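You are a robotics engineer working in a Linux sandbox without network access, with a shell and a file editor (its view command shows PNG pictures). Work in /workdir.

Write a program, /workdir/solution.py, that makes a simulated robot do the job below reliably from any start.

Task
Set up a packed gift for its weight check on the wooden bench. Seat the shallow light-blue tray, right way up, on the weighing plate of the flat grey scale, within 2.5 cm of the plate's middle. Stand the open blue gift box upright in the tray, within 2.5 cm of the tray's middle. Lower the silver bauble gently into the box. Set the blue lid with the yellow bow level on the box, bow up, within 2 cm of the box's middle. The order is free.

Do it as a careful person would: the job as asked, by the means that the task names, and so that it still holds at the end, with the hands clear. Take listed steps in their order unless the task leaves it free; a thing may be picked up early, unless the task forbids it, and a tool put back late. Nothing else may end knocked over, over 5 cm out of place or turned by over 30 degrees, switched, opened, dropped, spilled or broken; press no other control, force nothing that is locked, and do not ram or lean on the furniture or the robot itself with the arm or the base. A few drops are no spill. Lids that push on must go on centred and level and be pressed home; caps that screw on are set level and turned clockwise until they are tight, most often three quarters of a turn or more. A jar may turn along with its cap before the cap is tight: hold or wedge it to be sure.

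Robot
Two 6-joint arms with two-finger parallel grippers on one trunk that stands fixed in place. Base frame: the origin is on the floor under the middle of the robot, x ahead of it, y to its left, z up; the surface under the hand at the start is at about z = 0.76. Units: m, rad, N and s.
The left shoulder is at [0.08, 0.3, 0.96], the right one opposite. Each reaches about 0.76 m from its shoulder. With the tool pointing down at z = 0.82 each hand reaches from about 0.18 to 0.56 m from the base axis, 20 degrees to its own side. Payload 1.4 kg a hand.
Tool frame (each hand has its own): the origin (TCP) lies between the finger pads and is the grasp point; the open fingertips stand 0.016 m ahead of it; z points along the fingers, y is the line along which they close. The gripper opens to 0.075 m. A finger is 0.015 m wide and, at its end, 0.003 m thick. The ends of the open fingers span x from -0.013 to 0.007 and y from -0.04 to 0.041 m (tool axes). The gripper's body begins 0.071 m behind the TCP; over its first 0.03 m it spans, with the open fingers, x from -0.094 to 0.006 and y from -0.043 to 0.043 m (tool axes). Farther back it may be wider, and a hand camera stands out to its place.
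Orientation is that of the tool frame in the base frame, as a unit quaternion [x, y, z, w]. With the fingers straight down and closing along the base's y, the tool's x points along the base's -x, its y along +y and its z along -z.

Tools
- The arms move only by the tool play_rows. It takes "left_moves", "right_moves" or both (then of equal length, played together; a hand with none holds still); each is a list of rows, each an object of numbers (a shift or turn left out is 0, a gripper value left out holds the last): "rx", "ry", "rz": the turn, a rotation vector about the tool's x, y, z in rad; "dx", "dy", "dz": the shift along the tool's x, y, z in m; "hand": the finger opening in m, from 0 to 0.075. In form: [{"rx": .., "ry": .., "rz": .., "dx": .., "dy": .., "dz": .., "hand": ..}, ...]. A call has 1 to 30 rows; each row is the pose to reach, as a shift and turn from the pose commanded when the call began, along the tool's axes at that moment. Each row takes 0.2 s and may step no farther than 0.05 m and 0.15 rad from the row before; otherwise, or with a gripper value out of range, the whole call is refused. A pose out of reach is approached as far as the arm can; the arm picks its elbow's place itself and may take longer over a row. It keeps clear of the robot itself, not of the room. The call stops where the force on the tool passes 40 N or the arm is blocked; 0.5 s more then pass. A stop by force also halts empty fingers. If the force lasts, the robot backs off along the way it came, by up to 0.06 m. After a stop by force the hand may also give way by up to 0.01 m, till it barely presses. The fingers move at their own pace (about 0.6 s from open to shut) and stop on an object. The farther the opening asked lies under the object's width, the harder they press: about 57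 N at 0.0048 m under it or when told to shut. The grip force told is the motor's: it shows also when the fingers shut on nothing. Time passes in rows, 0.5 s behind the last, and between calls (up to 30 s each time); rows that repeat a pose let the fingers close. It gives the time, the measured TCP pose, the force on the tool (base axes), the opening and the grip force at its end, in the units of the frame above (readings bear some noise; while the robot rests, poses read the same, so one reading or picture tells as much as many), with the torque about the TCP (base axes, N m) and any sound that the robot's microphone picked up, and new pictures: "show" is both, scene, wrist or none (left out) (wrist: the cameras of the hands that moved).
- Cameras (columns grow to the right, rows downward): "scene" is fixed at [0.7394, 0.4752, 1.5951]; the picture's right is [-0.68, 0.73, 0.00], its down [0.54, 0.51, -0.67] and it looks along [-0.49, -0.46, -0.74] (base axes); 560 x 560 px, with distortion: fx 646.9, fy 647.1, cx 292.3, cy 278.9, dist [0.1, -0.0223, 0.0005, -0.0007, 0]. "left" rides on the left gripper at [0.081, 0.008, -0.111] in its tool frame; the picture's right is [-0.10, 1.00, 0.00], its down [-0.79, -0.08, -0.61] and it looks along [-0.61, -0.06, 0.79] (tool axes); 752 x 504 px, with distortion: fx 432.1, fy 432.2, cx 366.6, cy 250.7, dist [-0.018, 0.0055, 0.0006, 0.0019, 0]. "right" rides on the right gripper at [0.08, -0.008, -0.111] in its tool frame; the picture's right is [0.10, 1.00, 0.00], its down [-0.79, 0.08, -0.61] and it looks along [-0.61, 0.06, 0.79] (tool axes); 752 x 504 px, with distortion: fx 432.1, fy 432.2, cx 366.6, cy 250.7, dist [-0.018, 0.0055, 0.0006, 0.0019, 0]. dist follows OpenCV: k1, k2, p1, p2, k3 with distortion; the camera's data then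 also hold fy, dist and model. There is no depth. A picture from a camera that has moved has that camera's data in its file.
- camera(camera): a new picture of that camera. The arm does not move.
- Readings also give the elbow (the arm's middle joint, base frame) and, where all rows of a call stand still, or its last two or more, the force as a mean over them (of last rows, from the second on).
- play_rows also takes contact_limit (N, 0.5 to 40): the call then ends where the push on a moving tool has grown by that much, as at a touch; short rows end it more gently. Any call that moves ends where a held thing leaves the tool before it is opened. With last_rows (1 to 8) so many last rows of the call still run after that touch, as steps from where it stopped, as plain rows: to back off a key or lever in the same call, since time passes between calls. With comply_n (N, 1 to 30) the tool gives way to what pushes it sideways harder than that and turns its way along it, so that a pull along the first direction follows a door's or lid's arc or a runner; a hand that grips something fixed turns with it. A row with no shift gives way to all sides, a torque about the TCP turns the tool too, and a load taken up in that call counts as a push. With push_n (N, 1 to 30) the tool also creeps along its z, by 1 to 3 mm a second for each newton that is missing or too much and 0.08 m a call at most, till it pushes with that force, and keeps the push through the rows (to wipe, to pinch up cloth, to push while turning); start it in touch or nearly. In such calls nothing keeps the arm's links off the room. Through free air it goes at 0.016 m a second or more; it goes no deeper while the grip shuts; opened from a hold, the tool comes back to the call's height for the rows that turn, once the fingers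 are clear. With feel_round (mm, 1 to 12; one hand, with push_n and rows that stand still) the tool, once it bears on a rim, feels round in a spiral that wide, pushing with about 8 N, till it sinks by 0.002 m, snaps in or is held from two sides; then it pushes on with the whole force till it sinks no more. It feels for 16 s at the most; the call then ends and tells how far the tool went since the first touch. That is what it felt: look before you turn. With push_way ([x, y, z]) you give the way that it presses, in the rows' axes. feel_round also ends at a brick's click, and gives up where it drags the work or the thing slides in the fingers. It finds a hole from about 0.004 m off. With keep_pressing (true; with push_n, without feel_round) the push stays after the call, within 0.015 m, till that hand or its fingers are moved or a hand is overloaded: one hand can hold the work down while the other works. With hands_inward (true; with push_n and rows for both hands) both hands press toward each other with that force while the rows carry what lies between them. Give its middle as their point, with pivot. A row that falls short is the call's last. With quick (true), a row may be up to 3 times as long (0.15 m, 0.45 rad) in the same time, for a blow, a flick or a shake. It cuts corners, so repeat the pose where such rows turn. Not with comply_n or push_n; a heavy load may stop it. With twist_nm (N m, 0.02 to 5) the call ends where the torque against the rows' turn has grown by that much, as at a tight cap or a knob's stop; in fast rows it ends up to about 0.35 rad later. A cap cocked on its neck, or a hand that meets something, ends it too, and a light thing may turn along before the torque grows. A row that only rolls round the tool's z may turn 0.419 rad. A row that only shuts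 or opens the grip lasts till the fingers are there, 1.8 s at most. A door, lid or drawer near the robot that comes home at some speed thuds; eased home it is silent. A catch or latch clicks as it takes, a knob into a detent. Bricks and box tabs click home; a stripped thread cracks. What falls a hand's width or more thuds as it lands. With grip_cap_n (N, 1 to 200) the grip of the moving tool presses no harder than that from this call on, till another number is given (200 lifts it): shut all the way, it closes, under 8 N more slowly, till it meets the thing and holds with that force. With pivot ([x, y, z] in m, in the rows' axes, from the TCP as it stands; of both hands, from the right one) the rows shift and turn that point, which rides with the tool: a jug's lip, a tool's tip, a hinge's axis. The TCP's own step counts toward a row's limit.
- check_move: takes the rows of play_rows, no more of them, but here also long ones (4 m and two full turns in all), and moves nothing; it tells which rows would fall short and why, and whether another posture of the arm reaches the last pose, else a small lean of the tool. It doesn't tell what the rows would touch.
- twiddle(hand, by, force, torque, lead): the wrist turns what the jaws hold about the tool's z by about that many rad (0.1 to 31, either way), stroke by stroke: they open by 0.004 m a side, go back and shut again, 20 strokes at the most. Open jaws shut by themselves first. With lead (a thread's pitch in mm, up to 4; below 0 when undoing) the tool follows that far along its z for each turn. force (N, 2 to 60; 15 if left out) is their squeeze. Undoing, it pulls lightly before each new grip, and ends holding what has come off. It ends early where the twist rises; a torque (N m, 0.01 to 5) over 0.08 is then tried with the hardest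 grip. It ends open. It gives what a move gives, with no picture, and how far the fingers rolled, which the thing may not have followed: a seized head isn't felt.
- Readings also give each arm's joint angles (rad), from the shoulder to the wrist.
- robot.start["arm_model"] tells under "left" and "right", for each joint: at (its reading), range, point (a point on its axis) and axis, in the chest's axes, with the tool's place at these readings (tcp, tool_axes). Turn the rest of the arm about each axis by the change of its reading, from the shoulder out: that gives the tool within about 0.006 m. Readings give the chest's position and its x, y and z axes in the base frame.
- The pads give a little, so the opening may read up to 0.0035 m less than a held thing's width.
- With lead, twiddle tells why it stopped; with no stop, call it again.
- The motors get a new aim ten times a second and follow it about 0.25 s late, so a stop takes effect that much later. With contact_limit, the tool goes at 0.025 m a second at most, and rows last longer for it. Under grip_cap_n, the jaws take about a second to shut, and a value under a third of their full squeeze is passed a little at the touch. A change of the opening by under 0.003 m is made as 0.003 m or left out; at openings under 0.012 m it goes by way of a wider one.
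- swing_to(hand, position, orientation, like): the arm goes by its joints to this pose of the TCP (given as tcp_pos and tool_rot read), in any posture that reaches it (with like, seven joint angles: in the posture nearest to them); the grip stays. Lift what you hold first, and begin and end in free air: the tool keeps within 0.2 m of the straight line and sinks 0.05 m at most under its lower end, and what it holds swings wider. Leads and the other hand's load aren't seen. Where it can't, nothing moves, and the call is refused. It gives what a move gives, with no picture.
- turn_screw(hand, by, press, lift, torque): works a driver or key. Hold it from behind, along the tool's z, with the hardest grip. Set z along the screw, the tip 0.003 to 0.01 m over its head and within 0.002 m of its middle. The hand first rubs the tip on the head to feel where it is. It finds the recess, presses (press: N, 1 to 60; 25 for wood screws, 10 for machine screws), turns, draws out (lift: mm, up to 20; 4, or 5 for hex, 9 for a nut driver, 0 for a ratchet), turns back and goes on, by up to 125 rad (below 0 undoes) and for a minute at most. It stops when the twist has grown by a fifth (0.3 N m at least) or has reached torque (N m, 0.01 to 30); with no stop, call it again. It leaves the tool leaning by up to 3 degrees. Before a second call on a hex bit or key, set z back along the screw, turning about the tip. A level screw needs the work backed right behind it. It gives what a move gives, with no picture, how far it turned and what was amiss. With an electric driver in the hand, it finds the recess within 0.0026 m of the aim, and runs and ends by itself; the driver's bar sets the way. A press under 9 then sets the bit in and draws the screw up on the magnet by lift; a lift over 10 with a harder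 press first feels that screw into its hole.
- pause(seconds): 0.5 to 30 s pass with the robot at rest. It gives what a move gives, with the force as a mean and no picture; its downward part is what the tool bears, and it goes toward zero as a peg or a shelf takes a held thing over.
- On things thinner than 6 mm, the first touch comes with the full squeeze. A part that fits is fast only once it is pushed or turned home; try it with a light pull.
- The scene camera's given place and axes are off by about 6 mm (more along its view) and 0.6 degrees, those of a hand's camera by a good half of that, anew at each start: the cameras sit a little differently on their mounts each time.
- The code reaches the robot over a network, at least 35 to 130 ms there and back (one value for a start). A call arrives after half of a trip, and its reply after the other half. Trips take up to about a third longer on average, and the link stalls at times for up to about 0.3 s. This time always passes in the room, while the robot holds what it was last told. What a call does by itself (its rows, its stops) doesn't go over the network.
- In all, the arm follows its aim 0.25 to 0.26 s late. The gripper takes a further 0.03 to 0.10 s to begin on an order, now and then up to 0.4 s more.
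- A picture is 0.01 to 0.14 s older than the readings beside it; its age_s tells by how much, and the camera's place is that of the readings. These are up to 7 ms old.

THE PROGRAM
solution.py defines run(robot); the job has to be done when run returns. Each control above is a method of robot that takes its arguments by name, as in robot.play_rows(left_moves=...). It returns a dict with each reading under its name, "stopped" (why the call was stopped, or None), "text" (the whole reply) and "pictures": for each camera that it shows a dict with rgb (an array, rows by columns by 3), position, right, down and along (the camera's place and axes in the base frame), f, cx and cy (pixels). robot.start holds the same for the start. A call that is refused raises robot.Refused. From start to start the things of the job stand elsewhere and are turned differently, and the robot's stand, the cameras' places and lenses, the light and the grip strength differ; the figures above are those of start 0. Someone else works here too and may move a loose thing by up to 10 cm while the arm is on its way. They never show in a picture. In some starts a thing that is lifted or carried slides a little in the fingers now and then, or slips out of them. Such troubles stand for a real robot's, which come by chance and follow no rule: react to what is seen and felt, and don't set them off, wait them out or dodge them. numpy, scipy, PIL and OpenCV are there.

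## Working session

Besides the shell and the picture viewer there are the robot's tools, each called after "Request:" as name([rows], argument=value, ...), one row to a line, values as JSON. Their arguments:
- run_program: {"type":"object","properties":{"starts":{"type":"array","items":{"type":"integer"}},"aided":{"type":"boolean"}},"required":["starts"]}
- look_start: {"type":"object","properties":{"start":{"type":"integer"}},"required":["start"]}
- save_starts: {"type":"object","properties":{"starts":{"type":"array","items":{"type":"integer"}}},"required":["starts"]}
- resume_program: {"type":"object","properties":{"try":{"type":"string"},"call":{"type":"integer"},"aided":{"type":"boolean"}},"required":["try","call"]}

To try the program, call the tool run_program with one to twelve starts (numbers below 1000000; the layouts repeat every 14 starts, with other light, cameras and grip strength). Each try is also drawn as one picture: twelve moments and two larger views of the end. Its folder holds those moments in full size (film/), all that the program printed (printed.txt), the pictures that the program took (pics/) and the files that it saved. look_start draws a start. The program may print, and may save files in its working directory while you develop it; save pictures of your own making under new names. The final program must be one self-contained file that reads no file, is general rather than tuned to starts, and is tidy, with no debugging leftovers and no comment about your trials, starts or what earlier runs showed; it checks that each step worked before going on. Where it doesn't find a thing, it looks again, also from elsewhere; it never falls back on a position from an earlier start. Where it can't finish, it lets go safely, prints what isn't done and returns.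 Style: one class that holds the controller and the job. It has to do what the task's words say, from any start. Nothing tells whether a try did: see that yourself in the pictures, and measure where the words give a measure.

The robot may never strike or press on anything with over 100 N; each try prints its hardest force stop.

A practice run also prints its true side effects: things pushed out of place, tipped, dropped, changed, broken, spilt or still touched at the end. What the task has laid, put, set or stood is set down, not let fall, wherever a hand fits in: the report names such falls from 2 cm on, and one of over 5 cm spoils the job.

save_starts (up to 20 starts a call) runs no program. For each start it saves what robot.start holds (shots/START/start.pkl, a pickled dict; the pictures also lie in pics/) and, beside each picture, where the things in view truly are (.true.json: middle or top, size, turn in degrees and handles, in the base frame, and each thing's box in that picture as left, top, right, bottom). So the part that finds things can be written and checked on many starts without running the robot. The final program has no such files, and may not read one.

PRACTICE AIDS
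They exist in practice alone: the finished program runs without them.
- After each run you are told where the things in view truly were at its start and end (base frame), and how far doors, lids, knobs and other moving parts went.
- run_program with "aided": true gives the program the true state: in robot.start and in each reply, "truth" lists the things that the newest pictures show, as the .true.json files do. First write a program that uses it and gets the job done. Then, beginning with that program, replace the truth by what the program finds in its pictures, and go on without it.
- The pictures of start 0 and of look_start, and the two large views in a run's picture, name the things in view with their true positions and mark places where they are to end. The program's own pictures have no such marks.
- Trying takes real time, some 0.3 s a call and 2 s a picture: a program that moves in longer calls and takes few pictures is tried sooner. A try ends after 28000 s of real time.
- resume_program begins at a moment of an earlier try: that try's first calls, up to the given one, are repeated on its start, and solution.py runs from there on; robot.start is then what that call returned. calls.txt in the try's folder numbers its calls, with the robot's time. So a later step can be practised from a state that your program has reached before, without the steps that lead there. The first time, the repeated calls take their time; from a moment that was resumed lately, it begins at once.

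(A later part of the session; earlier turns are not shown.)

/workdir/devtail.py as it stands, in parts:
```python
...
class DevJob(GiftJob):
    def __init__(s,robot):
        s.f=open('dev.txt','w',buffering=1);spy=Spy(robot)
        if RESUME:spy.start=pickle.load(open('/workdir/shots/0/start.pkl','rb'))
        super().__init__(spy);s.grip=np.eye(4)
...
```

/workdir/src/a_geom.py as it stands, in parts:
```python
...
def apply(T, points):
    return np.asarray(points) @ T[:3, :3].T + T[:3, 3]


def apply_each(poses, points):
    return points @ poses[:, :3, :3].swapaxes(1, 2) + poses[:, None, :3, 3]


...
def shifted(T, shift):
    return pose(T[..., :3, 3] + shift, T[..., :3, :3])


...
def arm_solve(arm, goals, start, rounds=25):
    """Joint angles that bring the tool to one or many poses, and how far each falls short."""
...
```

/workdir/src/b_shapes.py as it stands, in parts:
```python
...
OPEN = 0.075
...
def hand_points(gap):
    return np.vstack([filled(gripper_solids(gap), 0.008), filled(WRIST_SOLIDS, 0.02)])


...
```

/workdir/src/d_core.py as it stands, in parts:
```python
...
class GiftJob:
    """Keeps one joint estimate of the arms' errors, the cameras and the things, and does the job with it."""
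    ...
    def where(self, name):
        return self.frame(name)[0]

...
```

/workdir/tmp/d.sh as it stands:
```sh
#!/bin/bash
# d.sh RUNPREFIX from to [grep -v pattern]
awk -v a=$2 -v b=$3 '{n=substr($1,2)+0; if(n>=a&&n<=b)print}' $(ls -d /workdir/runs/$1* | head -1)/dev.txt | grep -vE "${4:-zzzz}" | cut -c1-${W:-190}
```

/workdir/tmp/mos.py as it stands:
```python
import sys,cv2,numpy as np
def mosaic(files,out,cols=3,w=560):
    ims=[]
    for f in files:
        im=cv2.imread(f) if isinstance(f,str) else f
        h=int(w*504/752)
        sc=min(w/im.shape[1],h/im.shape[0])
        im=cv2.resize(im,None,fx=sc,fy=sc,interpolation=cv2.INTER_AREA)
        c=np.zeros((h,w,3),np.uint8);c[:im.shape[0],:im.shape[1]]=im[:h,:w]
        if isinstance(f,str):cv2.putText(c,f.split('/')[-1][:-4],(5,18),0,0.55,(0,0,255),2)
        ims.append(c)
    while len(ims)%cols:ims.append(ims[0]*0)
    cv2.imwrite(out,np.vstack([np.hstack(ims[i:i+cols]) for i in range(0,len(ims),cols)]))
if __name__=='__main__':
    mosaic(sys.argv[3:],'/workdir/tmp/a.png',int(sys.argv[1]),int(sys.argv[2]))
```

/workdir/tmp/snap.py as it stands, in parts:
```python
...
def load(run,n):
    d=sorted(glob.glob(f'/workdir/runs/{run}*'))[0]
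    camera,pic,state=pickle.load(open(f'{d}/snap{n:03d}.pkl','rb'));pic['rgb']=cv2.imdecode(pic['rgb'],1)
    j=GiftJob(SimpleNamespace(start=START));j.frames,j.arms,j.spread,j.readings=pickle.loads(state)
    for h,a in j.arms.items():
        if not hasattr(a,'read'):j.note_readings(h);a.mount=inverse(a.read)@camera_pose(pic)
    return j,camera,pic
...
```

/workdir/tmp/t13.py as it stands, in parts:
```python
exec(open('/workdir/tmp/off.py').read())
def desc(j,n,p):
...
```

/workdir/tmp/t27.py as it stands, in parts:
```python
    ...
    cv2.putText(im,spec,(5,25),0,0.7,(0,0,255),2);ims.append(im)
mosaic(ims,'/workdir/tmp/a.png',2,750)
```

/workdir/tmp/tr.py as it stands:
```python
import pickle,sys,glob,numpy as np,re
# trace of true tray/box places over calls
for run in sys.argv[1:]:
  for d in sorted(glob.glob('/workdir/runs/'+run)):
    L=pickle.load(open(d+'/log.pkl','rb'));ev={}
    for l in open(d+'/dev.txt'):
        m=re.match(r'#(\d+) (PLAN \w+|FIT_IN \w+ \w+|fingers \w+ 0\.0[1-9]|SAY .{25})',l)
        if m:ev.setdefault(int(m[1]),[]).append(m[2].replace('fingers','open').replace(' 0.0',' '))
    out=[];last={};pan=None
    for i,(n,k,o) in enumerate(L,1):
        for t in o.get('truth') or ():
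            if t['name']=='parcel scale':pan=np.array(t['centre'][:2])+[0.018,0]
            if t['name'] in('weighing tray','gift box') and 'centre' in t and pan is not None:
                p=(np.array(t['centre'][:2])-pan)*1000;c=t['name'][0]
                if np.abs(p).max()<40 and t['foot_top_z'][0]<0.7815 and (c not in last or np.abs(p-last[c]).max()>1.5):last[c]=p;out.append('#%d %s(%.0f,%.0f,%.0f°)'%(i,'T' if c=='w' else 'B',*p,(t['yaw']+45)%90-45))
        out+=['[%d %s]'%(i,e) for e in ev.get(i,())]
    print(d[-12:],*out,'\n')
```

```bash
cd /workdir && cat > tmp/t29.py <<'EOF'
exec(open('/workdir/tmp/off.py').read())
import re,collections
M=pickle.load(open('/workdir/runs/026_start0/map.pkl','rb'))
s=pickle.load(open('/workdir/shots/0/start.pkl','rb'));j=GiftJob(SimpleNamespace(start=s))
kinds=collections.Counter();D=[]
for hand,(far,near),t in M:
    m=re.search(r'\(row (\d): (.*?); short by ([\d.]+) m and ([\d.]+) rad',t)
    if not m:kinds['ok']+=1;D.append((hand,near,'ok'));continue
    kinds[m[1],m[2][:40]]+=1
    if m[1]=='2' and float(m[4])<0.02:D.append((hand,shifted(near,[float(m[3]),0,0]),m[2]))
print(kinds)
pickle.dump(D,open('/workdir/tmp/bound.pkl','wb'))
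im=np.full((900,1500,3),255,np.uint8)
for hand,T,why in D:
    sg=1 if hand=='left' else -1
    c=apply(T,[0.086,0,-0.117]);col=(0,0,255) if 'body' in why else (0,160,0)
    if 'body' not in why:continue
    cv2.circle(im,(int(100+c[0]*1500),int(850-(c[2]-0.76)*1800)),3,col if abs(c[1]*sg-0.3)>0.1 else (255,0,0),-1)
    cv2.circle(im,(int(800+c[0]*1500),int(650-c[1]*sg*1200)),3,col if c[2]<0.92 else (255,0,0),-1)
for x in np.arange(0,0.41,0.05):
    for o in (100,800):cv2.line(im,(int(o+x*1500),0),(int(o+x*1500),900),(220,220,220));cv2.putText(im,'%.2f'%x,(int(o+x*1500),890),0,0.5,0)
for z in np.arange(0.76,1.22,0.04):cv2.putText(im,'%.2f'%z,(10,int(850-(z-0.76)*1800)),0,0.5,0)
for y in np.arange(-0.2,0.55,0.1):cv2.putText(im,'%.1f'%y,(740,int(650-y*1200)),0,0.5,0)
cv2.imwrite('/workdir/tmp/a.png',im)
EOF
python3 tmp/t29.py
```

```text
Counter({('2', "the arm would meet the robot's body"): 478, 'ok': 87, ('2', 'joint 6 at its end (1 is at the shoulder'): 72, ('2', 'joint 4 at its end (1 is at the shoulder'): 52, ('2', 'joint 4, 6 at its end (1 is at the shoul'): 6, ('2', 'joint 3 at its end (1 is at the shoulder'): 5})
```

View /workdir/tmp/a.png

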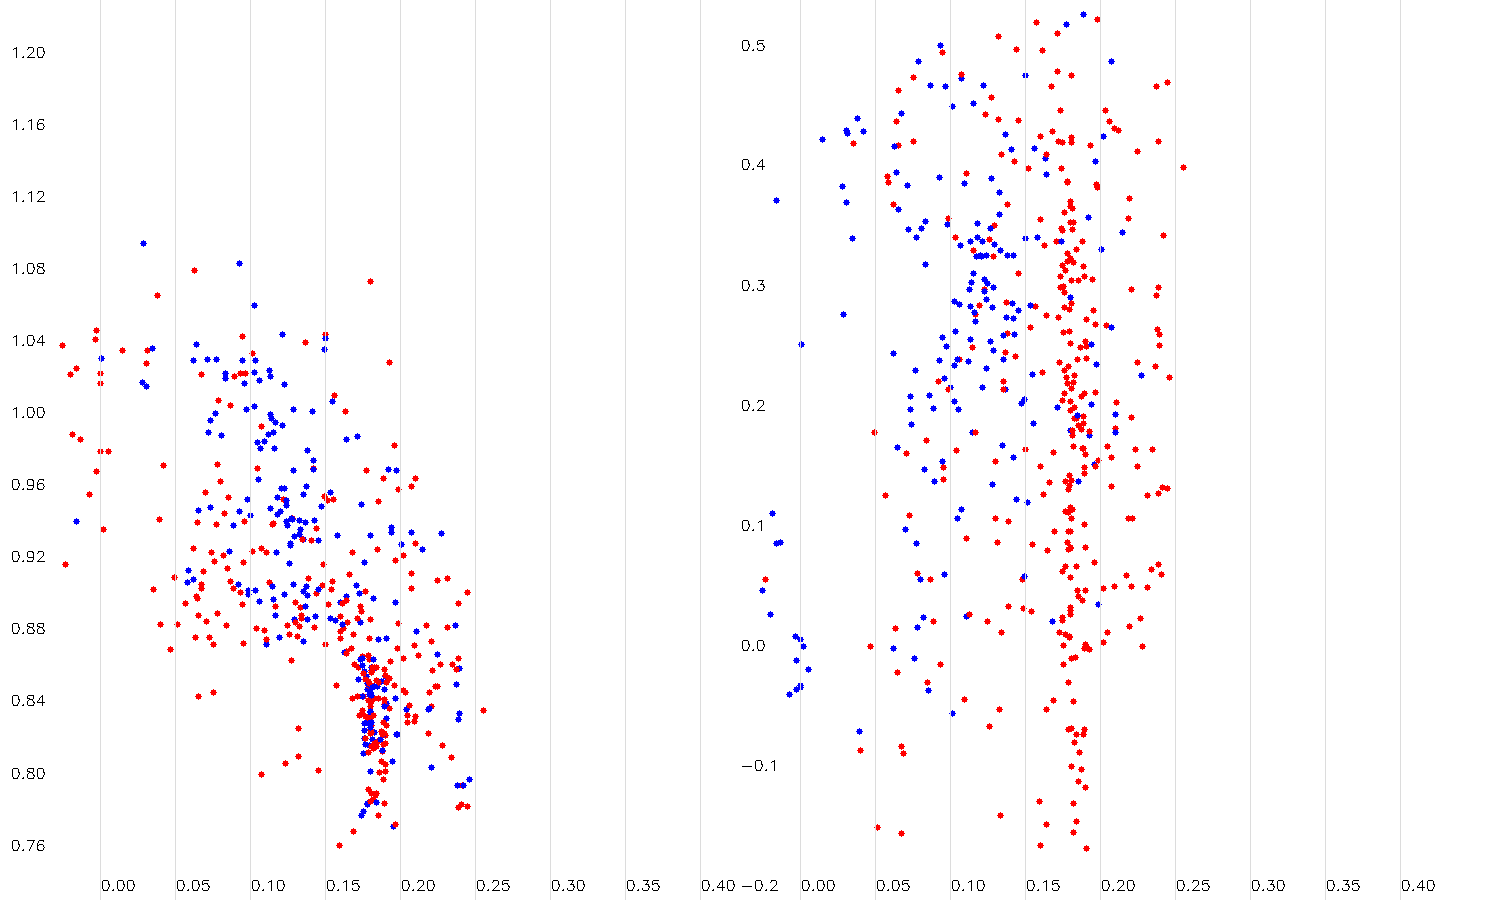

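```bash
cd /workdir && cat > tmp/t30.py <<'EOF'
exec(open('/workdir/tmp/off.py').read())
from scipy.optimize import least_squares
np.set_printoptions(precision=3,suppress=True,linewidth=200)
D=pickle.load(open('/workdir/tmp/bound.pkl','rb'))
s=pickle.load(open('/workdir/shots/0/start.pkl','rb'));j=GiftJob(SimpleNamespace(start=s))
pts=hand_points(OPEN)
T=np.array([d[1] for d in D]);body=np.array(['body' in d[2] for d in D]);sg=np.array([1 if d[0]=='left' else -1 for d in D])
P=apply_each(T,pts);P[...,1]*=sg[:,None]
def bd(P,lo,hi):
    b=np.maximum(np.array(lo)-P,P-hi);return (np.linalg.norm(np.maximum(b,0),axis=-1)+np.minimum(b.max(-1),0)).min(1)
def parts(w):return np.array([bd(P,(-0.3,-0.6,w[0]),(w[1],w[2],w[3])),bd(P,(-0.3,0.3-w[4],0.8),(w[5],0.3+w[4],w[6])),bd(P,(-0.3,-w[7],0.5),(w[8],w[7],1.6))])
def res(w):
    d=parts(w).min(0);return np.where(body,d-0.01,np.minimum(d-0.01,0))
w=least_squares(res,[0.79,0.155,0.38,0.85,0.04,0.1,1.0,0.03,0.0],loss='cauchy',f_scale=0.005,diff_step=None,x_scale=0.01).x
print(w);d=parts(w);print(np.percentile(d.min(0)[body],[0,5,25,50,75,90,95,100]),np.bincount(d.argmin(0)[body]))
for i in np.where(body&(d.min(0)>0.022))[0][:45]:
    q=arm_solve(j.arms[D[i][0]],T[i],j.arms[D[i][0]].at)[0]
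    print('%.3f'%d[:,i].min(),d[:,i].argmin(),D[i][0][0],T[i][:3,3],'q',q.round(2))
print((body&(d.min(0)>0.022)).sum())
EOF
python3 tmp/t30.py
```

```text
[ 0.795  0.154  0.41   0.854  0.039  0.099  0.998  0.01  -0.03 ]
[-0.013 -0.004  0.006  0.01   0.012  0.015  0.018  0.067] [352 113  13]
0.028 1 l [0.192 0.311 0.921] q [-0.08 -0.57  2.45  1.21  1.33 -1.32]
0.027 0 l [0.197 0.285 0.9  ] q [ 0.07 -0.56  2.52  1.08  1.3  -1.2 ]
0.023 1 l [0.146 0.098 0.897] q [ 1.22 -0.53  2.6   0.52  1.68  0.18]
0.023 1 l [0.104 0.232 0.982] q [ 0.85 -0.61  2.24  1.49  1.58  0.29]
0.025 0 l [0.17  0.245 0.9  ] q [ 0.39 -0.6   2.54  1.07  1.71  0.81]
0.067 2 l [0.119 0.068 0.98 ] q [ 1.74 -0.31  2.19  1.08  2.42  1.33]
0.047 2 l [0.125 0.053 1.02 ] q [ 1.72 -0.22  1.97  1.26  2.45  1.41]
0.028 1 l [0.253 0.368 0.89 ] q [-0.28 -0.46  2.55  0.64  1.74  0.37]
0.024 1 r [ 0.279 -0.283  0.928] q [ 0.12 -0.6   2.52  0.63  1.67  0.14]
0.024 1 r [ 0.23  -0.332  0.824] q [-0.23 -0.11  2.58  0.57  1.6   0.29]
0.047 2 r [ 0.132 -0.078  0.985] q [ 1.72 -0.18  2.09  1.32  2.48  1.69]
11
```

```bash
cd /workdir && grep -n "SAY\|PLAN\|FIT_IN\|CENTRE\|placed" runs/024_start14/dev.txt | cut -d: -f2- | cut -c1-170; python3 tmp/tr.py '024_*'; grep -h "CENTRE\|FIT_IN" runs/024_start{34,22,16}/dev.txt
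```

```text
#5 placed set()
#5 PLAN tray left tilt 9>9 hd -90>-90 at [-69.   6.] seat [ 0. -6.  0.] c0.44
#20 SAY Trouble: the left arm did not finish its move (stopped in row 14 (left hand): the held thing left the tool; the commanded pose is now the measured one).
#27 placed set()
#27 PLAN tray left tilt 9>9 hd -90>-90 at [-69.   6.] seat [ 0. -6.  0.] c0.71
#65 placed {'tray'} tray [-4.9 -3.  -0. ] 0.1
#65 PLAN box right tilt 25>25 hd 100>90 at [-63.  -9.] seat [0. 2. 0.] c0.55
#112 FIT_IN box False
#132 FIT_IN box False
#145 FIT_IN box False
#145 SAY Trouble: the box does not go in.
#157 placed {'tray'} tray [-4.7 -9.5 -0.4] 0.4
#157 PLAN box right tilt 29>29 hd 10>-0 at [-10. -63.] seat [0. 2. 0.] c0.86
#192 FIT_IN box True
#204 placed {'tray', 'box'} tray [ -4.5 -13.8   0.8] 0.5 box [ 0.2 -0.3 -0.3] 0.2
#204 PLAN bauble left tilt 41>41 hd -40>-1 at [-8.  0.] seat [  0. -16.   0.] c8.96
#225 SAY Trouble: the bauble is not where it was.
#235 placed {'tray', 'box'} tray [ -4.6 -14.4   0.8] 0.3 box [ 0.3 -0.8 -0.4] 0.2
#235 PLAN bauble left tilt 41>41 hd -50>-1 at [-8.  0.] seat [  0. -16.   0.] c9.46
#258 SAY Trouble: the bauble is not where it was.
#268 placed {'tray', 'box'} tray [ -5.1 -13.4   0.4] 0.2 box [-0.2  0.2 -0.1] 0.1
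#268 PLAN bauble left tilt 37>37 hd -80>-1 at [-8.  0.] seat [ 0. -8.  0.] c9.53
#345 placed {'tray', 'box', 'bauble'} tray [ -5.5 -13.4   0.4] 0.2 box [ 0.5  0.1 -0.2] 0.1 bauble [ 0.3 -9.5  0. ] 0.1
#345 SAY Not in place: lid.
/024_start14 [5 PLAN tray] [20 SAY Trouble: the left arm did] [21 open left 1] [27 PLAN tray] #54 T(-3,5,0°) [57 open left 1] [65 PLAN box] #104 B(-4,4,0°) #108 T(-5,5,0°) [112 FIT_IN box False] #123 B(-8,4,0°) #128 T(-7,5,0°) [132 FIT_IN box False] #141 T(-9,5,-1°) [145 FIT_IN box False] [145 SAY Trouble: the box does not] [151 open right 2] [157 PLAN box] #188 T(-12,5,-1°) #188 B(-19,5,-1°) #189 T(-14,6,-1°) [192 FIT_IN box True] #193 B(-14,6,-1°) [195 open right 2] [204 PLAN bauble] [225 SAY Trouble: the bauble is no] [229 open left 6] [235 PLAN bauble] [258 SAY Trouble: the bauble is no] [262 open left 6] [268 PLAN bauble] [316 open left 6] 

/024_start16 [6 PLAN tray] #32 T(-8,3,-1°) [35 open left 1] [43 PLAN box] #79 B(-17,0,-1°) #80 T(-10,3,-1°) #80 B(-14,3,-1°) #81 B(-10,2,-1°) [83 FIT_IN box True] [85 open right 2] [94 PLAN bauble] [121 open left 6] [135 PLAN lid] #164 B(-8,5,-1°) #165 T(-8,3,-1°) #165 B(-5,6,-1°) [168 FIT_IN lid True] #169 T(-6,4,-1°) [170 open right 3] [179 SAY The gift is packed and st] 

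/024_start22 [5 PLAN tray] #29 T(-2,1,0°) [30 open left 1] [38 PLAN box] #77 T(-4,1,0°) [80 FIT_IN box True] #81 B(-6,1,0°) [82 open right 2] [91 PLAN bauble] [121 open left 6] [150 PLAN lid] #181 B(-2,-2,0°) #182 T(-2,0,0°) #182 B(0,-4,0°) [185 FIT_IN lid True] #186 T(0,-2,0°) #186 B(2,-5,0°) [187 open left 3] [196 SAY The gift is packed and st] 

/024_start25 [5 PLAN tray] [10 SAY Trouble: the left arm did] [15 PLAN tray] [16 SAY Trouble: the right arm di] [20 PLAN tray] [21 SAY Trouble: the left arm did] [25 PLAN tray] [26 SAY Trouble: the right arm di] [30 PLAN tray] [31 SAY Trouble: the left arm did] [35 PLAN tray] [36 SAY Trouble: the right arm di] [40 PLAN tray] [41 SAY Trouble: the left arm did] [45 SAY Not in place: tray, box, ] 

/024_start26 [5 PLAN tray] [12 SAY Trouble: the left arm did] [17 PLAN tray] [24 SAY Trouble: the left arm did] [29 PLAN tray] [36 SAY Trouble: the left arm did] [41 PLAN tray] [48 SAY Trouble: the left arm did] [53 PLAN tray] [60 SAY Trouble: the left arm did] [65 PLAN tray] [72 SAY Trouble: the left arm did] [77 PLAN tray] [84 SAY Trouble: the left arm did] [89 SAY Not in place: tray, box, ] 

/024_start34 [6 PLAN tray] #28 T(-6,3,0°) #32 T(-1,4,0°) #33 T(5,4,0°) [35 open left 1] [43 PLAN box] [56 SAY Trouble: the right hand d] [60 PLAN box] #98 T(2,3,1°) #98 B(-6,1,1°) #99 B(-3,6,1°) #100 B(-1,6,1°) [102 FIT_IN box True] #104 B(0,8,2°) [106 open right 2] [116 PLAN bauble] #147 T(4,1,1°) #147 B(5,7,1°) [148 open left 6] [162 PLAN lid] #195 B(8,5,1°) #196 T(11,-2,1°) #196 B(13,2,2°) #197 T(15,-5,2°) #197 B(16,2,2°) [199 FIT_IN lid True] #200 T(7,0,2°) #200 B(4,7,2°) [204 open left 3] [214 SAY The gift is packed and st] 

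#102 FIT_IN box True
#199 FIT_IN lid True
#199 CENTRE before [-15.1   5.6  -0. ]
#202 CENTRE after [-7.4  1.4 -0. ]
#80 FIT_IN box True
#185 FIT_IN lid True
#185 CENTRE before [ 1.3  0.5 -0. ]
#185 CENTRE after [ 1.3  0.5 -0. ]
#83 FIT_IN box True
#168 FIT_IN lid True
#168 CENTRE before [ 6.8 -3.8 -0. ]
#168 CENTRE after [ 6.8 -3.8 -0. ]
```

```bash
cd /workdir && W=175 tmp/d.sh 024_start14 92 151 'look scene|settle|SURVEY' | cut -c1-175
```

```text
#93 look left pic 51  lid:44/1/0.98/0.77/s1 tray:36/0/0.95/0.98/s4 box:97/6/0.93/0.99/s5 scale:78/0/0.97/0.66/s24 bauble:56/0/0.90/0.68/s6
#93    truth tray [0.554, 0.035, 0.784] [0.778, 0.79] -90.0 0 est [555.9  37.7 778.1] yaw 90.7 lean 0.0
#93    truth box [0.562, 0.021, 0.869] [0.811, 0.927] -89.0 7 est [569.5  21.5 821.2] yaw 91.5 lean 7.1
#93    in hand [-1.9  0.7  1.4 -0.5 -0.9 -0.2]
#93    rel box [-16.4 -13.4  41.1] yaw 0.8 lean 7.0 doubt 0.5
#98 look left pic 53  lid:44/1/0.98/0.77/s1 tray:42/0/0.95/0.97/s1 box:96/7/0.92/0.98/s2 scale:72/0/0.99/0.89/s6 bauble:56/0/0.90/0.63/s1
#98    truth box [0.556, 0.034, 0.861] [0.804, 0.918] -90.0 7 est [563.3  35.6 812.9] yaw 90.7 lean 6.9
#98    in hand [-1.4  0.7  2.  -0.4 -1.  -0.3]
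#102 look left pic 55  lid:44/1/0.98/0.76/s1 tray:28/0/0.97/0.97/s2 box:96/6/0.91/0.98/s1 scale:73/0/1.00/0.87/s4 bauble:56/0/0.90/0.63/s1
#102    truth box [0.555, 0.035, 0.861] [0.805, 0.918] -90.0 7 est [562.7  36.6 812.9] yaw 90.4 lean 6.8
#102    in hand [-1.1  0.5  2.5 -0.4 -1.  -0.4]
#103 glide right 21 to [488.  27. 875.] top 896 err [ 1.1 -0.2  4.3  0.1 -0.1 -0.1] F [4.9, 3.7, 0.5] gap 0.0025
#107 look left pic 57  lid:44/1/0.98/0.75/s1 tray:24/0/0.96/0.94/s1 box:93/2/0.95/0.99/s1 scale:72/0/0.99/0.87/s4 bauble:58/0/0.94/0.60/s1
#107    truth box [0.555, 0.035, 0.841] [0.785, 0.898] -90.0 7 est [562.8  37.  793.3] yaw 90.6 lean 7.0
#107    in hand [-0.4  0.7  2.6 -0.4 -1.  -0.5]
#108 glide right 11 to [477.  27. 875.] top 876 err [ 0.4 -0.2 -0.   0.3 -0.2 -0.2] F [2.9, 0.9, -0.7] gap 0.0025
#110 glide right 17 to [489.  27. 872.] top 875 err [ 1.   1.3  7.8  0.4 -1.1 -0. ] F [-0.8, -0.7, 0.5] gap 0.0025
#112 look left pic 59  lid:46/1/0.98/0.73/s1 tray:24/0/1.00/0.95/s7 box:92/3/0.95/0.96/s3 scale:70/0/0.96/0.70/s3 bauble:55/0/0.89/0.58/s1
#112    truth box [0.552, 0.038, 0.841] [0.79, 0.891] -90.0 1 est [555.1  40.5 792.2] yaw 90.6 lean 1.3
#112    in hand [-1.   0.1  1.1 -0.2 -0.9 -0.4]
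#112 FIT_IN box False
#113 glide right 20 to [486.  28. 897.] top 897 err [ 0.3 -1.1  0.4  0.1  0.2 -0.5] F [7.2, 4.0, 0.6] gap 0.0025
#115 look left pic 61  lid:46/1/0.98/0.77/s1 tray:30/0/0.97/0.97/s1 box:93/8/0.91/0.99/s8 scale:77/0/1.00/0.68/s17 bauble:59/0/0.95/0.64/s1
#115    truth box [0.554, 0.031, 0.862] [0.806, 0.918] -91.0 6 est [560.7  33.2 813.9] yaw 89.4 lean 6.4
#115    in hand [ 0.6  0.8  2.8 -0.3 -1.1 -0.4]
#118 look left pic 63  lid:46/1/0.98/0.77/s1 tray:26/0/0.96/0.97/s0 box:97/9/0.91/0.98/s31 scale:76/0/1.00/0.66/s13 bauble:56/0/0.90/0.63/s0
#118    truth box [0.554, 0.035, 0.857] [0.801, 0.913] -91.0 6 est [560.8  37.5 808.9] yaw 90.1 lean 6.4
#118    in hand [-0.   0.2  8.9 -0.4 -2.1 -0.5]
#121 look left pic 65  lid:46/1/0.98/0.77/s1 tray:29/0/0.94/0.97/s1 box:98/8/0.90/0.98/s2 scale:77/0/1.00/0.66/s12 bauble:58/0/0.92/0.63/s1
#121    truth box [0.553, 0.034, 0.863] [0.807, 0.918] -91.0 6 est [560.2  36.  814.1] yaw 90.0 lean 6.2
#121    in hand [ 0.2  0.9  9.2 -0.4 -2.  -0.4]
#122 glide right 23 to [484.  29. 881.] top 904 err [-0.4  1.   2.4  0.2 -0.1  0. ] F [6.0, 3.0, 0.4] gap 0.0025
#127 look left pic 67  lid:46/1/0.98/0.72/s1 tray:25/0/1.00/0.90/s1 box:94/4/0.95/0.96/s2 scale:73/0/1.00/0.66/s4 bauble:57/0/0.92/0.57/s2
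#127    truth box [0.552, 0.035, 0.839] [0.783, 0.895] -90.0 7 est [559.6  37.  790.5] yaw 90.1 lean 7.0
#127    in hand [ 0.7  0.8  9.3 -0.5 -2.1 -0.4]
#128 glide right 11 to [473.  29. 881.] top 881 err [ 1.   1.1 -0.7  0.  -0.3  0.2] F [4.9, 3.5, 0.0] gap 0.0025
#130 glide right 17 to [486.  29. 879.] top 881 err [ 0.9  2.   6.2  0.3 -0.8  0.3] F [-1.1, -0.7, -0.9] gap 0.0025
#132 look left pic 69  lid:46/1/0.98/0.80/s1 tray:24/0/1.00/0.92/s10 box:100/0/0.97/0.96/s3 scale:71/0/1.00/0.65/s5 bauble:56/0/0.90/0.58/s2
#132    truth box [0.55, 0.04, 0.839] [0.789, 0.889] -90.0 1 est [551.4  42.4 789.9] yaw 90.3 lean 0.9
#132    in hand [-0.8 -0.1  7.9 -0.4 -2.  -0.4]
#132 FIT_IN box False
#133 glide right 22 to [483.  28. 904.] top 904 err [ 0.3  1.  -0.9 -0.1 -0.   0. ] F [5.1, 3.4, -0.8] gap 0.0025
#135 look left pic 71  lid:46/1/0.98/0.77/s1 tray:30/0/1.00/0.97/s2 box:95/8/0.89/0.98/s7 scale:77/0/1.00/0.52/s6 bauble:60/0/0.95/0.65/s1
#135    truth box [0.552, 0.034, 0.861] [0.805, 0.917] -91.0 7 est [558.3  35.4 812.6] yaw 89.7 lean 6.6
#135    in hand [ 0.8  0.6  9.7 -0.5 -2.1 -0.4]
#136 glide right 21 to [482.  29. 882.] top 903 err [ 0.1  1.6  1.8  0.5 -0.1  0. ] F [5.1, 3.1, -0.6] gap 0.0025
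#140 look left pic 73  lid:46/1/0.98/0.80/s1 tray:26/0/1.00/0.89/s1 box:94/4/0.96/0.96/s1 scale:74/0/1.00/0.51/s7 bauble:58/0/0.92/0.59/s1
#140    truth box [0.55, 0.035, 0.84] [0.784, 0.896] -90.0 7 est [556.6  36.5 791.7] yaw 90.1 lean 6.8
#140    in hand [ 0.9  0.5  9.5 -0.5 -2.1 -0.6]
#141 glide right 10 to [471.  29. 882.] top 882 err [ 0.5  0.3  1.9  0.1 -0.4 -0.1] F [7.1, 3.8, -0.4] gap 0.0025
#143 glide right 18 to [484.  29. 879.] top 884 err [ 0.6  1.4  8.7  0.4 -0.7  0.2] F [-0.8, -0.8, -0.9] gap 0.0025
#145 look left pic 75  lid:46/1/0.98/0.78/s1 tray:25/0/0.96/0.95/s5 box:93/4/0.95/0.96/s3 scale:71/0/0.99/0.81/s5 bauble:58/0/0.92/0.59/s2
#145    truth box [0.547, 0.039, 0.841] [0.791, 0.891] -91.0 1 est [548.7  41.1 792.3] yaw 90.1 lean 0.8
#145    in hand [-0.4 -0.5  8.1 -0.3 -2.  -0.5]
#145 FIT_IN box False
#145 SAY Trouble: the box does not go in.
#146 glide left 143 to [270. 270. 980.] top 980 err [ 0.5 -0.3  0.   0.2 -0.7 -0.3] F [0.7, -2.0, 0.2] gap 0.075
#147 glide right 13 to [485.  31. 901.] top 901 err [ 0.7  0.4  7.   0.4 -0.4 -0.1] F [-12.9, -8.8, -4.0] gap 0.0025
#149 glide right 288 to [ 315. -200.  890.] top 934 err [ 0.1 -0.5 -1.9 -0.3 -0.2 -0. ] F [-0.1, 0.5, 0.8] gap 0.0025
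#150 glide right 31 to [ 315. -201.  857.] top 888 err [ 1.  -0.2  0.1  0.  -0.1  0. ] F [0.3, 0.3, 1.4] gap 0.0025
#151 fingers right 0.0215 {} -> 0.0215 0.1 
```

```bash
cd /workdir && W=200 tmp/d.sh 024_start14 204 232 'SURVEY'; python3 tmp/snap.py 024_start14 208 217 218 224 225 bauble
```

```text
#204 look right pic 103  lid:80/0/1.00/0.97/s3 tray:30/0/1.00/0.90/s2 box:25/0/1.00/0.96/s6 scale:61/0/0.98/0.88/s11
#204    truth tray [0.544, 0.036, 0.784] [0.778, 0.79] -91.0 0 est [544.2  37.4 778.7] yaw 89.3 lean 0.3
#204    truth box [0.544, 0.036, 0.828] [0.78, 0.877] -91.0 0 est [544.6  37.6 780.4] yaw 89.3 lean 0.3
#204    truth bauble [0.589, 0.16, 0.797] [0.76, 0.835] 177.0 0 est [588.1 162.2 789.6] yaw -0.3 lean 0.0
#204    truth lid [0.291, 0.076, 0.786] [0.76, 0.812] -81.0 0 est [290.6  75.2 760.1] yaw 99.3 lean 0.1
#204    truth scale [0.54, 0.03, 0.769] [0.76, 0.778] -90.0 0 est [540.1  32.7 760. ] yaw -89.3 lean 0.7
#204 placed {'tray', 'box'} tray [ -4.5 -13.8   0.8] 0.5 box [ 0.2 -0.3 -0.3] 0.2
#204 PLAN bauble left tilt 41>41 hd -40>-1 at [-8.  0.] seat [  0. -16.   0.] c8.96
#206 glide left 329 to [562. 184. 865.] top 980 err [ 0.2  3.  -1.4  0.1  0.2  0.3] F [-5.4, -0.6, -0.4] gap 0.075
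#207 look scene pic 104  lid:28/0/0.80/0.91/s0 (tray:8/0/0.32/0.80) box:38/0/0.93/0.95/s1 scale:31/0/1.00/0.87/s2 (bauble:16/0/0.80/0.13)
#208 look left pic 105  tray:42/0/1.00/0.88/s2 box:64/0/1.00/0.97/s0 (scale:9/0/1.00/0.40) bauble:105/3/0.88/0.73/s1
#208    truth bauble [0.589, 0.16, 0.797] [0.76, 0.835] 177.0 0 est [588.  162.2 789.6] yaw -0.3 lean 0.0
#209 glide left 39 to [582. 168. 835.] top 863 err [ 0.2  0.8  0.9 -0.  -0.1 -0.1] F [-4.8, 1.7, 0.4] gap 0.075
#209 settle 1 calls miss 0.5 [-0.2 -0.8 -0.9  0.   0.1  0.1]
#210 look scene pic 106  lid:27/0/0.91/0.85/s1 (tray:6/0/0.35/0.40) box:32/0/0.89/0.95/s1 scale:34/0/0.97/0.85/s1
#211 look left pic 107  tray:34/0/1.00/0.85/s1 box:32/0/0.65/0.95/s2 scale:26/0/1.00/0.40/s4 bauble:107/2/0.89/0.74/s4
#211    truth bauble [0.589, 0.16, 0.797] [0.76, 0.835] 177.0 0 est [588.1 162.3 789.6] yaw -0.3 lean 0.0
#212 glide left 42 to [582. 168. 793.] top 835 err [-0.   0.7 -0.4  0.  -0.   0. ] F [3.6, -0.1, 1.4] gap 0.075
#212 settle 1 calls miss 0.5 [ 0.  -0.7  0.4 -0.   0.  -0. ]
#213 look scene pic 108  lid:33/0/0.80/0.86/s0 (tray:7/0/0.44/0.70) box:34/0/0.79/0.93/s1 scale:41/0/0.98/0.84/s2
#214 look left pic 109  tray:28/0/0.97/0.81/s1 (box:14/1/0.93/0.88) scale:22/0/0.96/0.40/s7 bauble:110/0/0.92/0.55/s1
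#214    truth bauble [0.589, 0.16, 0.797] [0.76, 0.835] 177.0 0 est [588.1 162.3 789.6] yaw -0.3 lean 0.0
#215 fingers left 0.0 {'grip_cap_n': 7} -> 0.059 11.7 
#216 fingers left 0.0 {'grip_cap_n': 12} -> 0.059 11.4 
#217 glide left 20 to [581. 169. 811.] top 811 err [ 0.1  0.1 -1.7 -0.2 -0.1 -0. ] F [0.9, 0.3, -2.8] gap 0.059
#218 look scene pic 110  lid:31/0/0.83/0.96/s0 (tray:6/0/0.40/0.70) box:31/0/0.78/0.95/s1 scale:39/0/0.95/0.85/s1
#219 look left pic 111  tray:34/0/1.00/0.85/s0 (box:13/0/0.57/0.93) bauble:75/1/0.85/0.62/s1
#219    truth bauble [0.589, 0.16, 0.815] [0.777, 0.853] 177.0 1 est [589.1 162.5 808.1] yaw -0.3 lean 0.3
#219    in hand [-1.   1.  -2.4  0.3 -0.   0. ]
#219 WAY tilt 41 hd -1 seat [  0. -24.   0.] c3.27
#220 glide left 193 to [527.  39. 920.] top 934 err [-2.2  0.5 -2.3  0.2  0.5 -0.6] F [-2.1, 2.3, 0.3] gap 0.059
#221 look scene pic 112  lid:67/0/0.99/0.98/s0 tray:28/0/0.78/0.91/s2 box:37/0/0.90/0.97/s1 scale:39/0/1.00/0.89/s1 (bauble:15/0/0.75/0.72)
#222 look left pic 113  (bauble:27/20/0.27/-0.60)
#223 glide right 158 to [ 317. -137. 1043.] top 1043 err [ 0.7 -0.1 -2.1 -0.4  0.4 -0.1] F [-2.6, -0.3, -3.0] gap 0.075
#224 look scene pic 114  lid:67/0/0.99/0.98/s0 tray:29/0/0.81/0.91/s2 box:37/0/0.90/0.97/s1 scale:39/0/1.00/0.94/s1 (bauble:16/0/0.84/0.72)
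#225 look right pic 115  lid:69/0/0.97/0.92/s5 tray:54/0/1.00/0.93/s2 box:90/2/0.98/0.99/s16 scale:82/0/0.99/0.73/s13 (bauble:18/0/1.00/0.65)
#225 seek_near bauble False
#225    truth box [0.544, 0.036, 0.828] [0.78, 0.877] -91.0 0 est [543.   37.3 780.4] yaw 89.1 lean 0.2
#225    truth bauble [0.533, 0.037, 0.925] [0.882, 0.969] -144.0 9 est [532.8  38.1 917.9] yaw 39.0 lean 9.5
#225    in hand [-1.   1.  -2.4  0.3  0.  -0.1]
#225    rel bauble [  0.2  10.2 103.5] yaw 39.9 lean 9.5 doubt 2.7
#225 SAY Trouble: the bauble is not where it was.
#226 glide right 156 to [ 270. -270.  980.] top 1038 err [0.3 1.7 0.1 0.7 0.2 0.1] F [0.0, 0.9, 1.3] gap 0.075
#227 glide left 180 to [582. 169. 834.] top 937 err [ 0.7 -0.3  0.9  0.1 -0.1  0.4] F [-0.3, -0.7, 1.1] gap 0.059
#228 glide left 46 to [583. 169. 789.] top 835 err [ 1.1 -0.   2.3 -0.  -0.2 -0. ] F [0.0, -0.1, 1.1] gap 0.059
#229 fingers left 0.0655 {} -> 0.065 0.1 
#230 glide left 75 to [584. 168. 867.] top 867 err [-0.1 -0.6 -0.8 -0.1 -0.2 -0. ] F [-0.2, -1.2, -2.8] gap 0.065
#232 glide left 355 to [270. 270. 980.] top 980 err [-0.2  0.1  1.   0.2 -0.2 -0.3] F [-1.9, -0.6, -1.8] gap 0.075
208 left  bauble:105/3/0.88/0.54/0.73Traceback (most recent call last):
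  File "/workdir/tmp/snap.py", line 30, in <module>
    j,camera,pic=load(sys.argv[1],n);j.take(camera,pic);im,txt=draw(j,camera,only,'-n' not in sys.argv);print(n,camera,txt)
                 ~~~~^^^^^^^^^^^^^^^
  File "/workdir/tmp/snap.py", line 4, in load
    camera,pic,state=pickle.load(open(f'{d}/snap{n:03d}.pkl','rb'));pic['rgb']=cv2.imdecode(pic['rgb'],1)
                                 ~~~~^^^^^^^^^^^^^^^^^^^^^^^^^^^^^
FileNotFoundError: [Errno 2] No such file or directory: '/workdir/runs/024_start14/snap217.pkl'
```

```bash
cd /workdir && cat > tmp/t31.py <<'EOF'
import pickle,sys,glob,numpy as np
from scipy.spatial.transform import Rotation
d=sorted(glob.glob('/workdir/runs/'+sys.argv[1]+'*'))[0];L=pickle.load(open(d+'/log.pkl','rb'))
names=sys.argv[4:] or ['weighing tray','gift box']
for i,(n,k,o) in enumerate(L,1):
    if int(sys.argv[2])<=i<=int(sys.argv[3]) and n=='play_rows':
        h=[a for a in k if a.endswith('moves')][0][:-6]
        R=Rotation.from_quat(o[h+'_tool_rot']).as_matrix()
        print(i,len(k[h+'_moves']),h[0],(np.array(o[h+'_tcp_pos'])*1000).round(1),'tilt %.1f'%np.degrees(np.arccos(-R[2,2])),o[h+'_force'],*['%s %s z%s y%s t%s'%(t['name'][-4:],t['centre'][:2],t['foot_top_z'],t['yaw'],t['tilt']) for t in o.get('truth') or () if 'centre' in t and any(t['name'].endswith(x) for x in names)])
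EOF
python3 tmp/t31.py 024_start14 103 110;python3 tmp/t31.py 024_start14 122 130; python3 tmp/t31.py 024_start14 136 143;  python3 tmp/t31.py 024_start14 183 194; python3 tmp/snap.py 024_start14 107 112 box tray -n
```

```text
103 9 r [486.5  31.1 885.9] tilt 28.0 [4.9, 3.7, 0.5] tray [0.554, 0.035] z[0.778, 0.79] y-90.0 t0  box [0.556, 0.035] z[0.788, 0.901] y-90.0 t7
104 7 r [484.5  30.4 878. ] tilt 27.7 [5.6, 3.7, 0.2] tray [0.554, 0.035] z[0.778, 0.79] y-90.0 t0  box [0.554, 0.034] z[0.78, 0.892] y-90.0 t7
105 7 r [485.1  31.2 882.8] tilt 27.8 [-3.4, -1.6, -2.2] tray [0.554, 0.035] z[0.778, 0.79] y-90.0 t0  box [0.555, 0.035] z[0.785, 0.898] y-90.0 t7
108 13 r [474.3  31.3 881.3] tilt 28.1 [2.9, 0.9, -0.7] tray [0.553, 0.035] z[0.778, 0.79] y-90.0 t0  box [0.545, 0.033] z[0.784, 0.896] y-90.0 t7
109 21 r [482.3  32.8 886.5] tilt 27.2 [-6.4, -3.4, -2.6] tray [0.552, 0.035] z[0.778, 0.79] y-90.0 t0  box [0.549, 0.037] z[0.79, 0.895] y-90.0 t3
110 20 r [486.8  33.3 887.3] tilt 26.8 [-0.8, -0.7, 0.5] tray [0.552, 0.035] z[0.778, 0.79] y-90.0 t0  box [0.552, 0.038] z[0.79, 0.891] y-90.0 t1
122 9 r [481.   33.8 890.3] tilt 28.8 [6.0, 3.0, 0.4] tray [0.552, 0.035] z[0.778, 0.79] y-90.0 t0  box [0.552, 0.035] z[0.786, 0.898] y-91.0 t7
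123 6 r [479.3  31.2 884. ] tilt 28.1 [5.8, 2.8, 0.6] tray [0.552, 0.035] z[0.778, 0.79] y-90.0 t0  box [0.55, 0.034] z[0.78, 0.892] y-90.0 t7
124 7 r [482.6  34.3 890.5] tilt 29.0 [0.1, 0.0, -1.4] tray [0.552, 0.035] z[0.778, 0.79] y-90.0 t0  box [0.554, 0.037] z[0.787, 0.9] y-90.0 t7
125 6 r [481.2  32.9 886.4] tilt 28.6 [2.1, 2.0, -1.2] tray [0.552, 0.035] z[0.778, 0.79] y-90.0 t0  box [0.552, 0.035] z[0.783, 0.895] y-90.0 t7
128 12 r [471.6  34.  887.2] tilt 28.8 [4.9, 3.5, 0.0] tray [0.551, 0.035] z[0.778, 0.79] y-90.0 t0  box [0.543, 0.036] z[0.783, 0.896] y-90.0 t7
129 20 r [481.5  35.4 892.6] tilt 27.9 [-11.3, -6.9, -1.7] tray [0.551, 0.035] z[0.778, 0.79] y-90.0 t0  box [0.549, 0.04] z[0.789, 0.894] y-90.0 t3
130 19 r [484.3  35.4 892.1] tilt 27.6 [-1.1, -0.7, -0.9] tray [0.551, 0.035] z[0.778, 0.79] y-90.0 t0  box [0.55, 0.04] z[0.789, 0.889] y-90.0 t1
136 9 r [479.4  34.8 889.9] tilt 29.1 [5.1, 3.1, -0.6] tray [0.551, 0.035] z[0.778, 0.79] y-90.0 t0  box [0.551, 0.037] z[0.786, 0.899] y-91.0 t7
137 6 r [479.5  32.1 887.8] tilt 28.6 [3.5, 3.2, -1.1] tray [0.551, 0.035] z[0.778, 0.79] y-90.0 t0  box [0.55, 0.035] z[0.784, 0.897] y-91.0 t7
138 6 r [478.6  32.3 887.7] tilt 28.5 [1.1, 0.0, -1.4] tray [0.551, 0.035] z[0.778, 0.79] y-90.0 t0  box [0.55, 0.035] z[0.784, 0.896] y-90.0 t7
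141 12 r [469.1  33.1 889.6] tilt 28.9 [7.1, 3.8, -0.4] tray [0.549, 0.035] z[0.778, 0.79] y-91.0 t0  box [0.541, 0.035] z[0.785, 0.898] y-91.0 t7
142 19 r [477.3  33.7 894.6] tilt 28.1 [-3.8, -2.5, -1.0] tray [0.548, 0.035] z[0.778, 0.79] y-91.0 t0  box [0.545, 0.038] z[0.791, 0.897] y-91.0 t3
143 19 r [482.1  34.8 894.3] tilt 27.6 [-0.8, -0.8, -0.9] tray [0.548, 0.035] z[0.778, 0.79] y-91.0 t0  box [0.547, 0.039] z[0.791, 0.891] y-91.0 t1
185 6 r [530.5 -20.1 889.9] tilt 38.5 [3.3, 1.8, 0.8] tray [0.548, 0.035] z[0.778, 0.79] y-91.0 t0  box [0.548, 0.035] z[0.783, 0.895] y-91.0 t7
188 12 r [520.5 -19.6 887.9] tilt 38.7 [5.4, 4.2, -0.5] tray [0.546, 0.035] z[0.778, 0.79] y-91.0 t0  box [0.539, 0.035] z[0.78, 0.893] y-91.0 t7
189 16 r [527.6 -19.  884.5] tilt 34.3 [-8.1, -5.9, -2.2] tray [0.544, 0.036] z[0.778, 0.79] y-91.0 t0  box [0.541, 0.038] z[0.782, 0.885] y-91.0 t2
190 16 r [531.9 -19.1 883.4] tilt 32.3 [-5.9, -3.3, -1.5] tray [0.544, 0.036] z[0.778, 0.79] y-91.0 t0  box [0.543, 0.038] z[0.783, 0.882] y-91.0 t0
193 9 r [531.3 -20.2 880.8] tilt 32.9 [7.1, 5.3, 2.4] tray [0.544, 0.036] z[0.778, 0.79] y-91.0 t0  box [0.544, 0.036] z[0.78, 0.879] y-91.0 t1
194 8 r [531.9 -20.  879.3] tilt 33.0 [0.2, 1.7, 3.0] tray [0.544, 0.036] z[0.778, 0.79] y-91.0 t0  box [0.544, 0.036] z[0.78, 0.878] y-91.0 t0
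107 left  tray:24/0/0.96/0.25/0.94 box:93/2/0.95/0.62/0.99
112 left  tray:24/0/1.00/0.26/0.95 box:92/3/0.95/0.58/0.96
```

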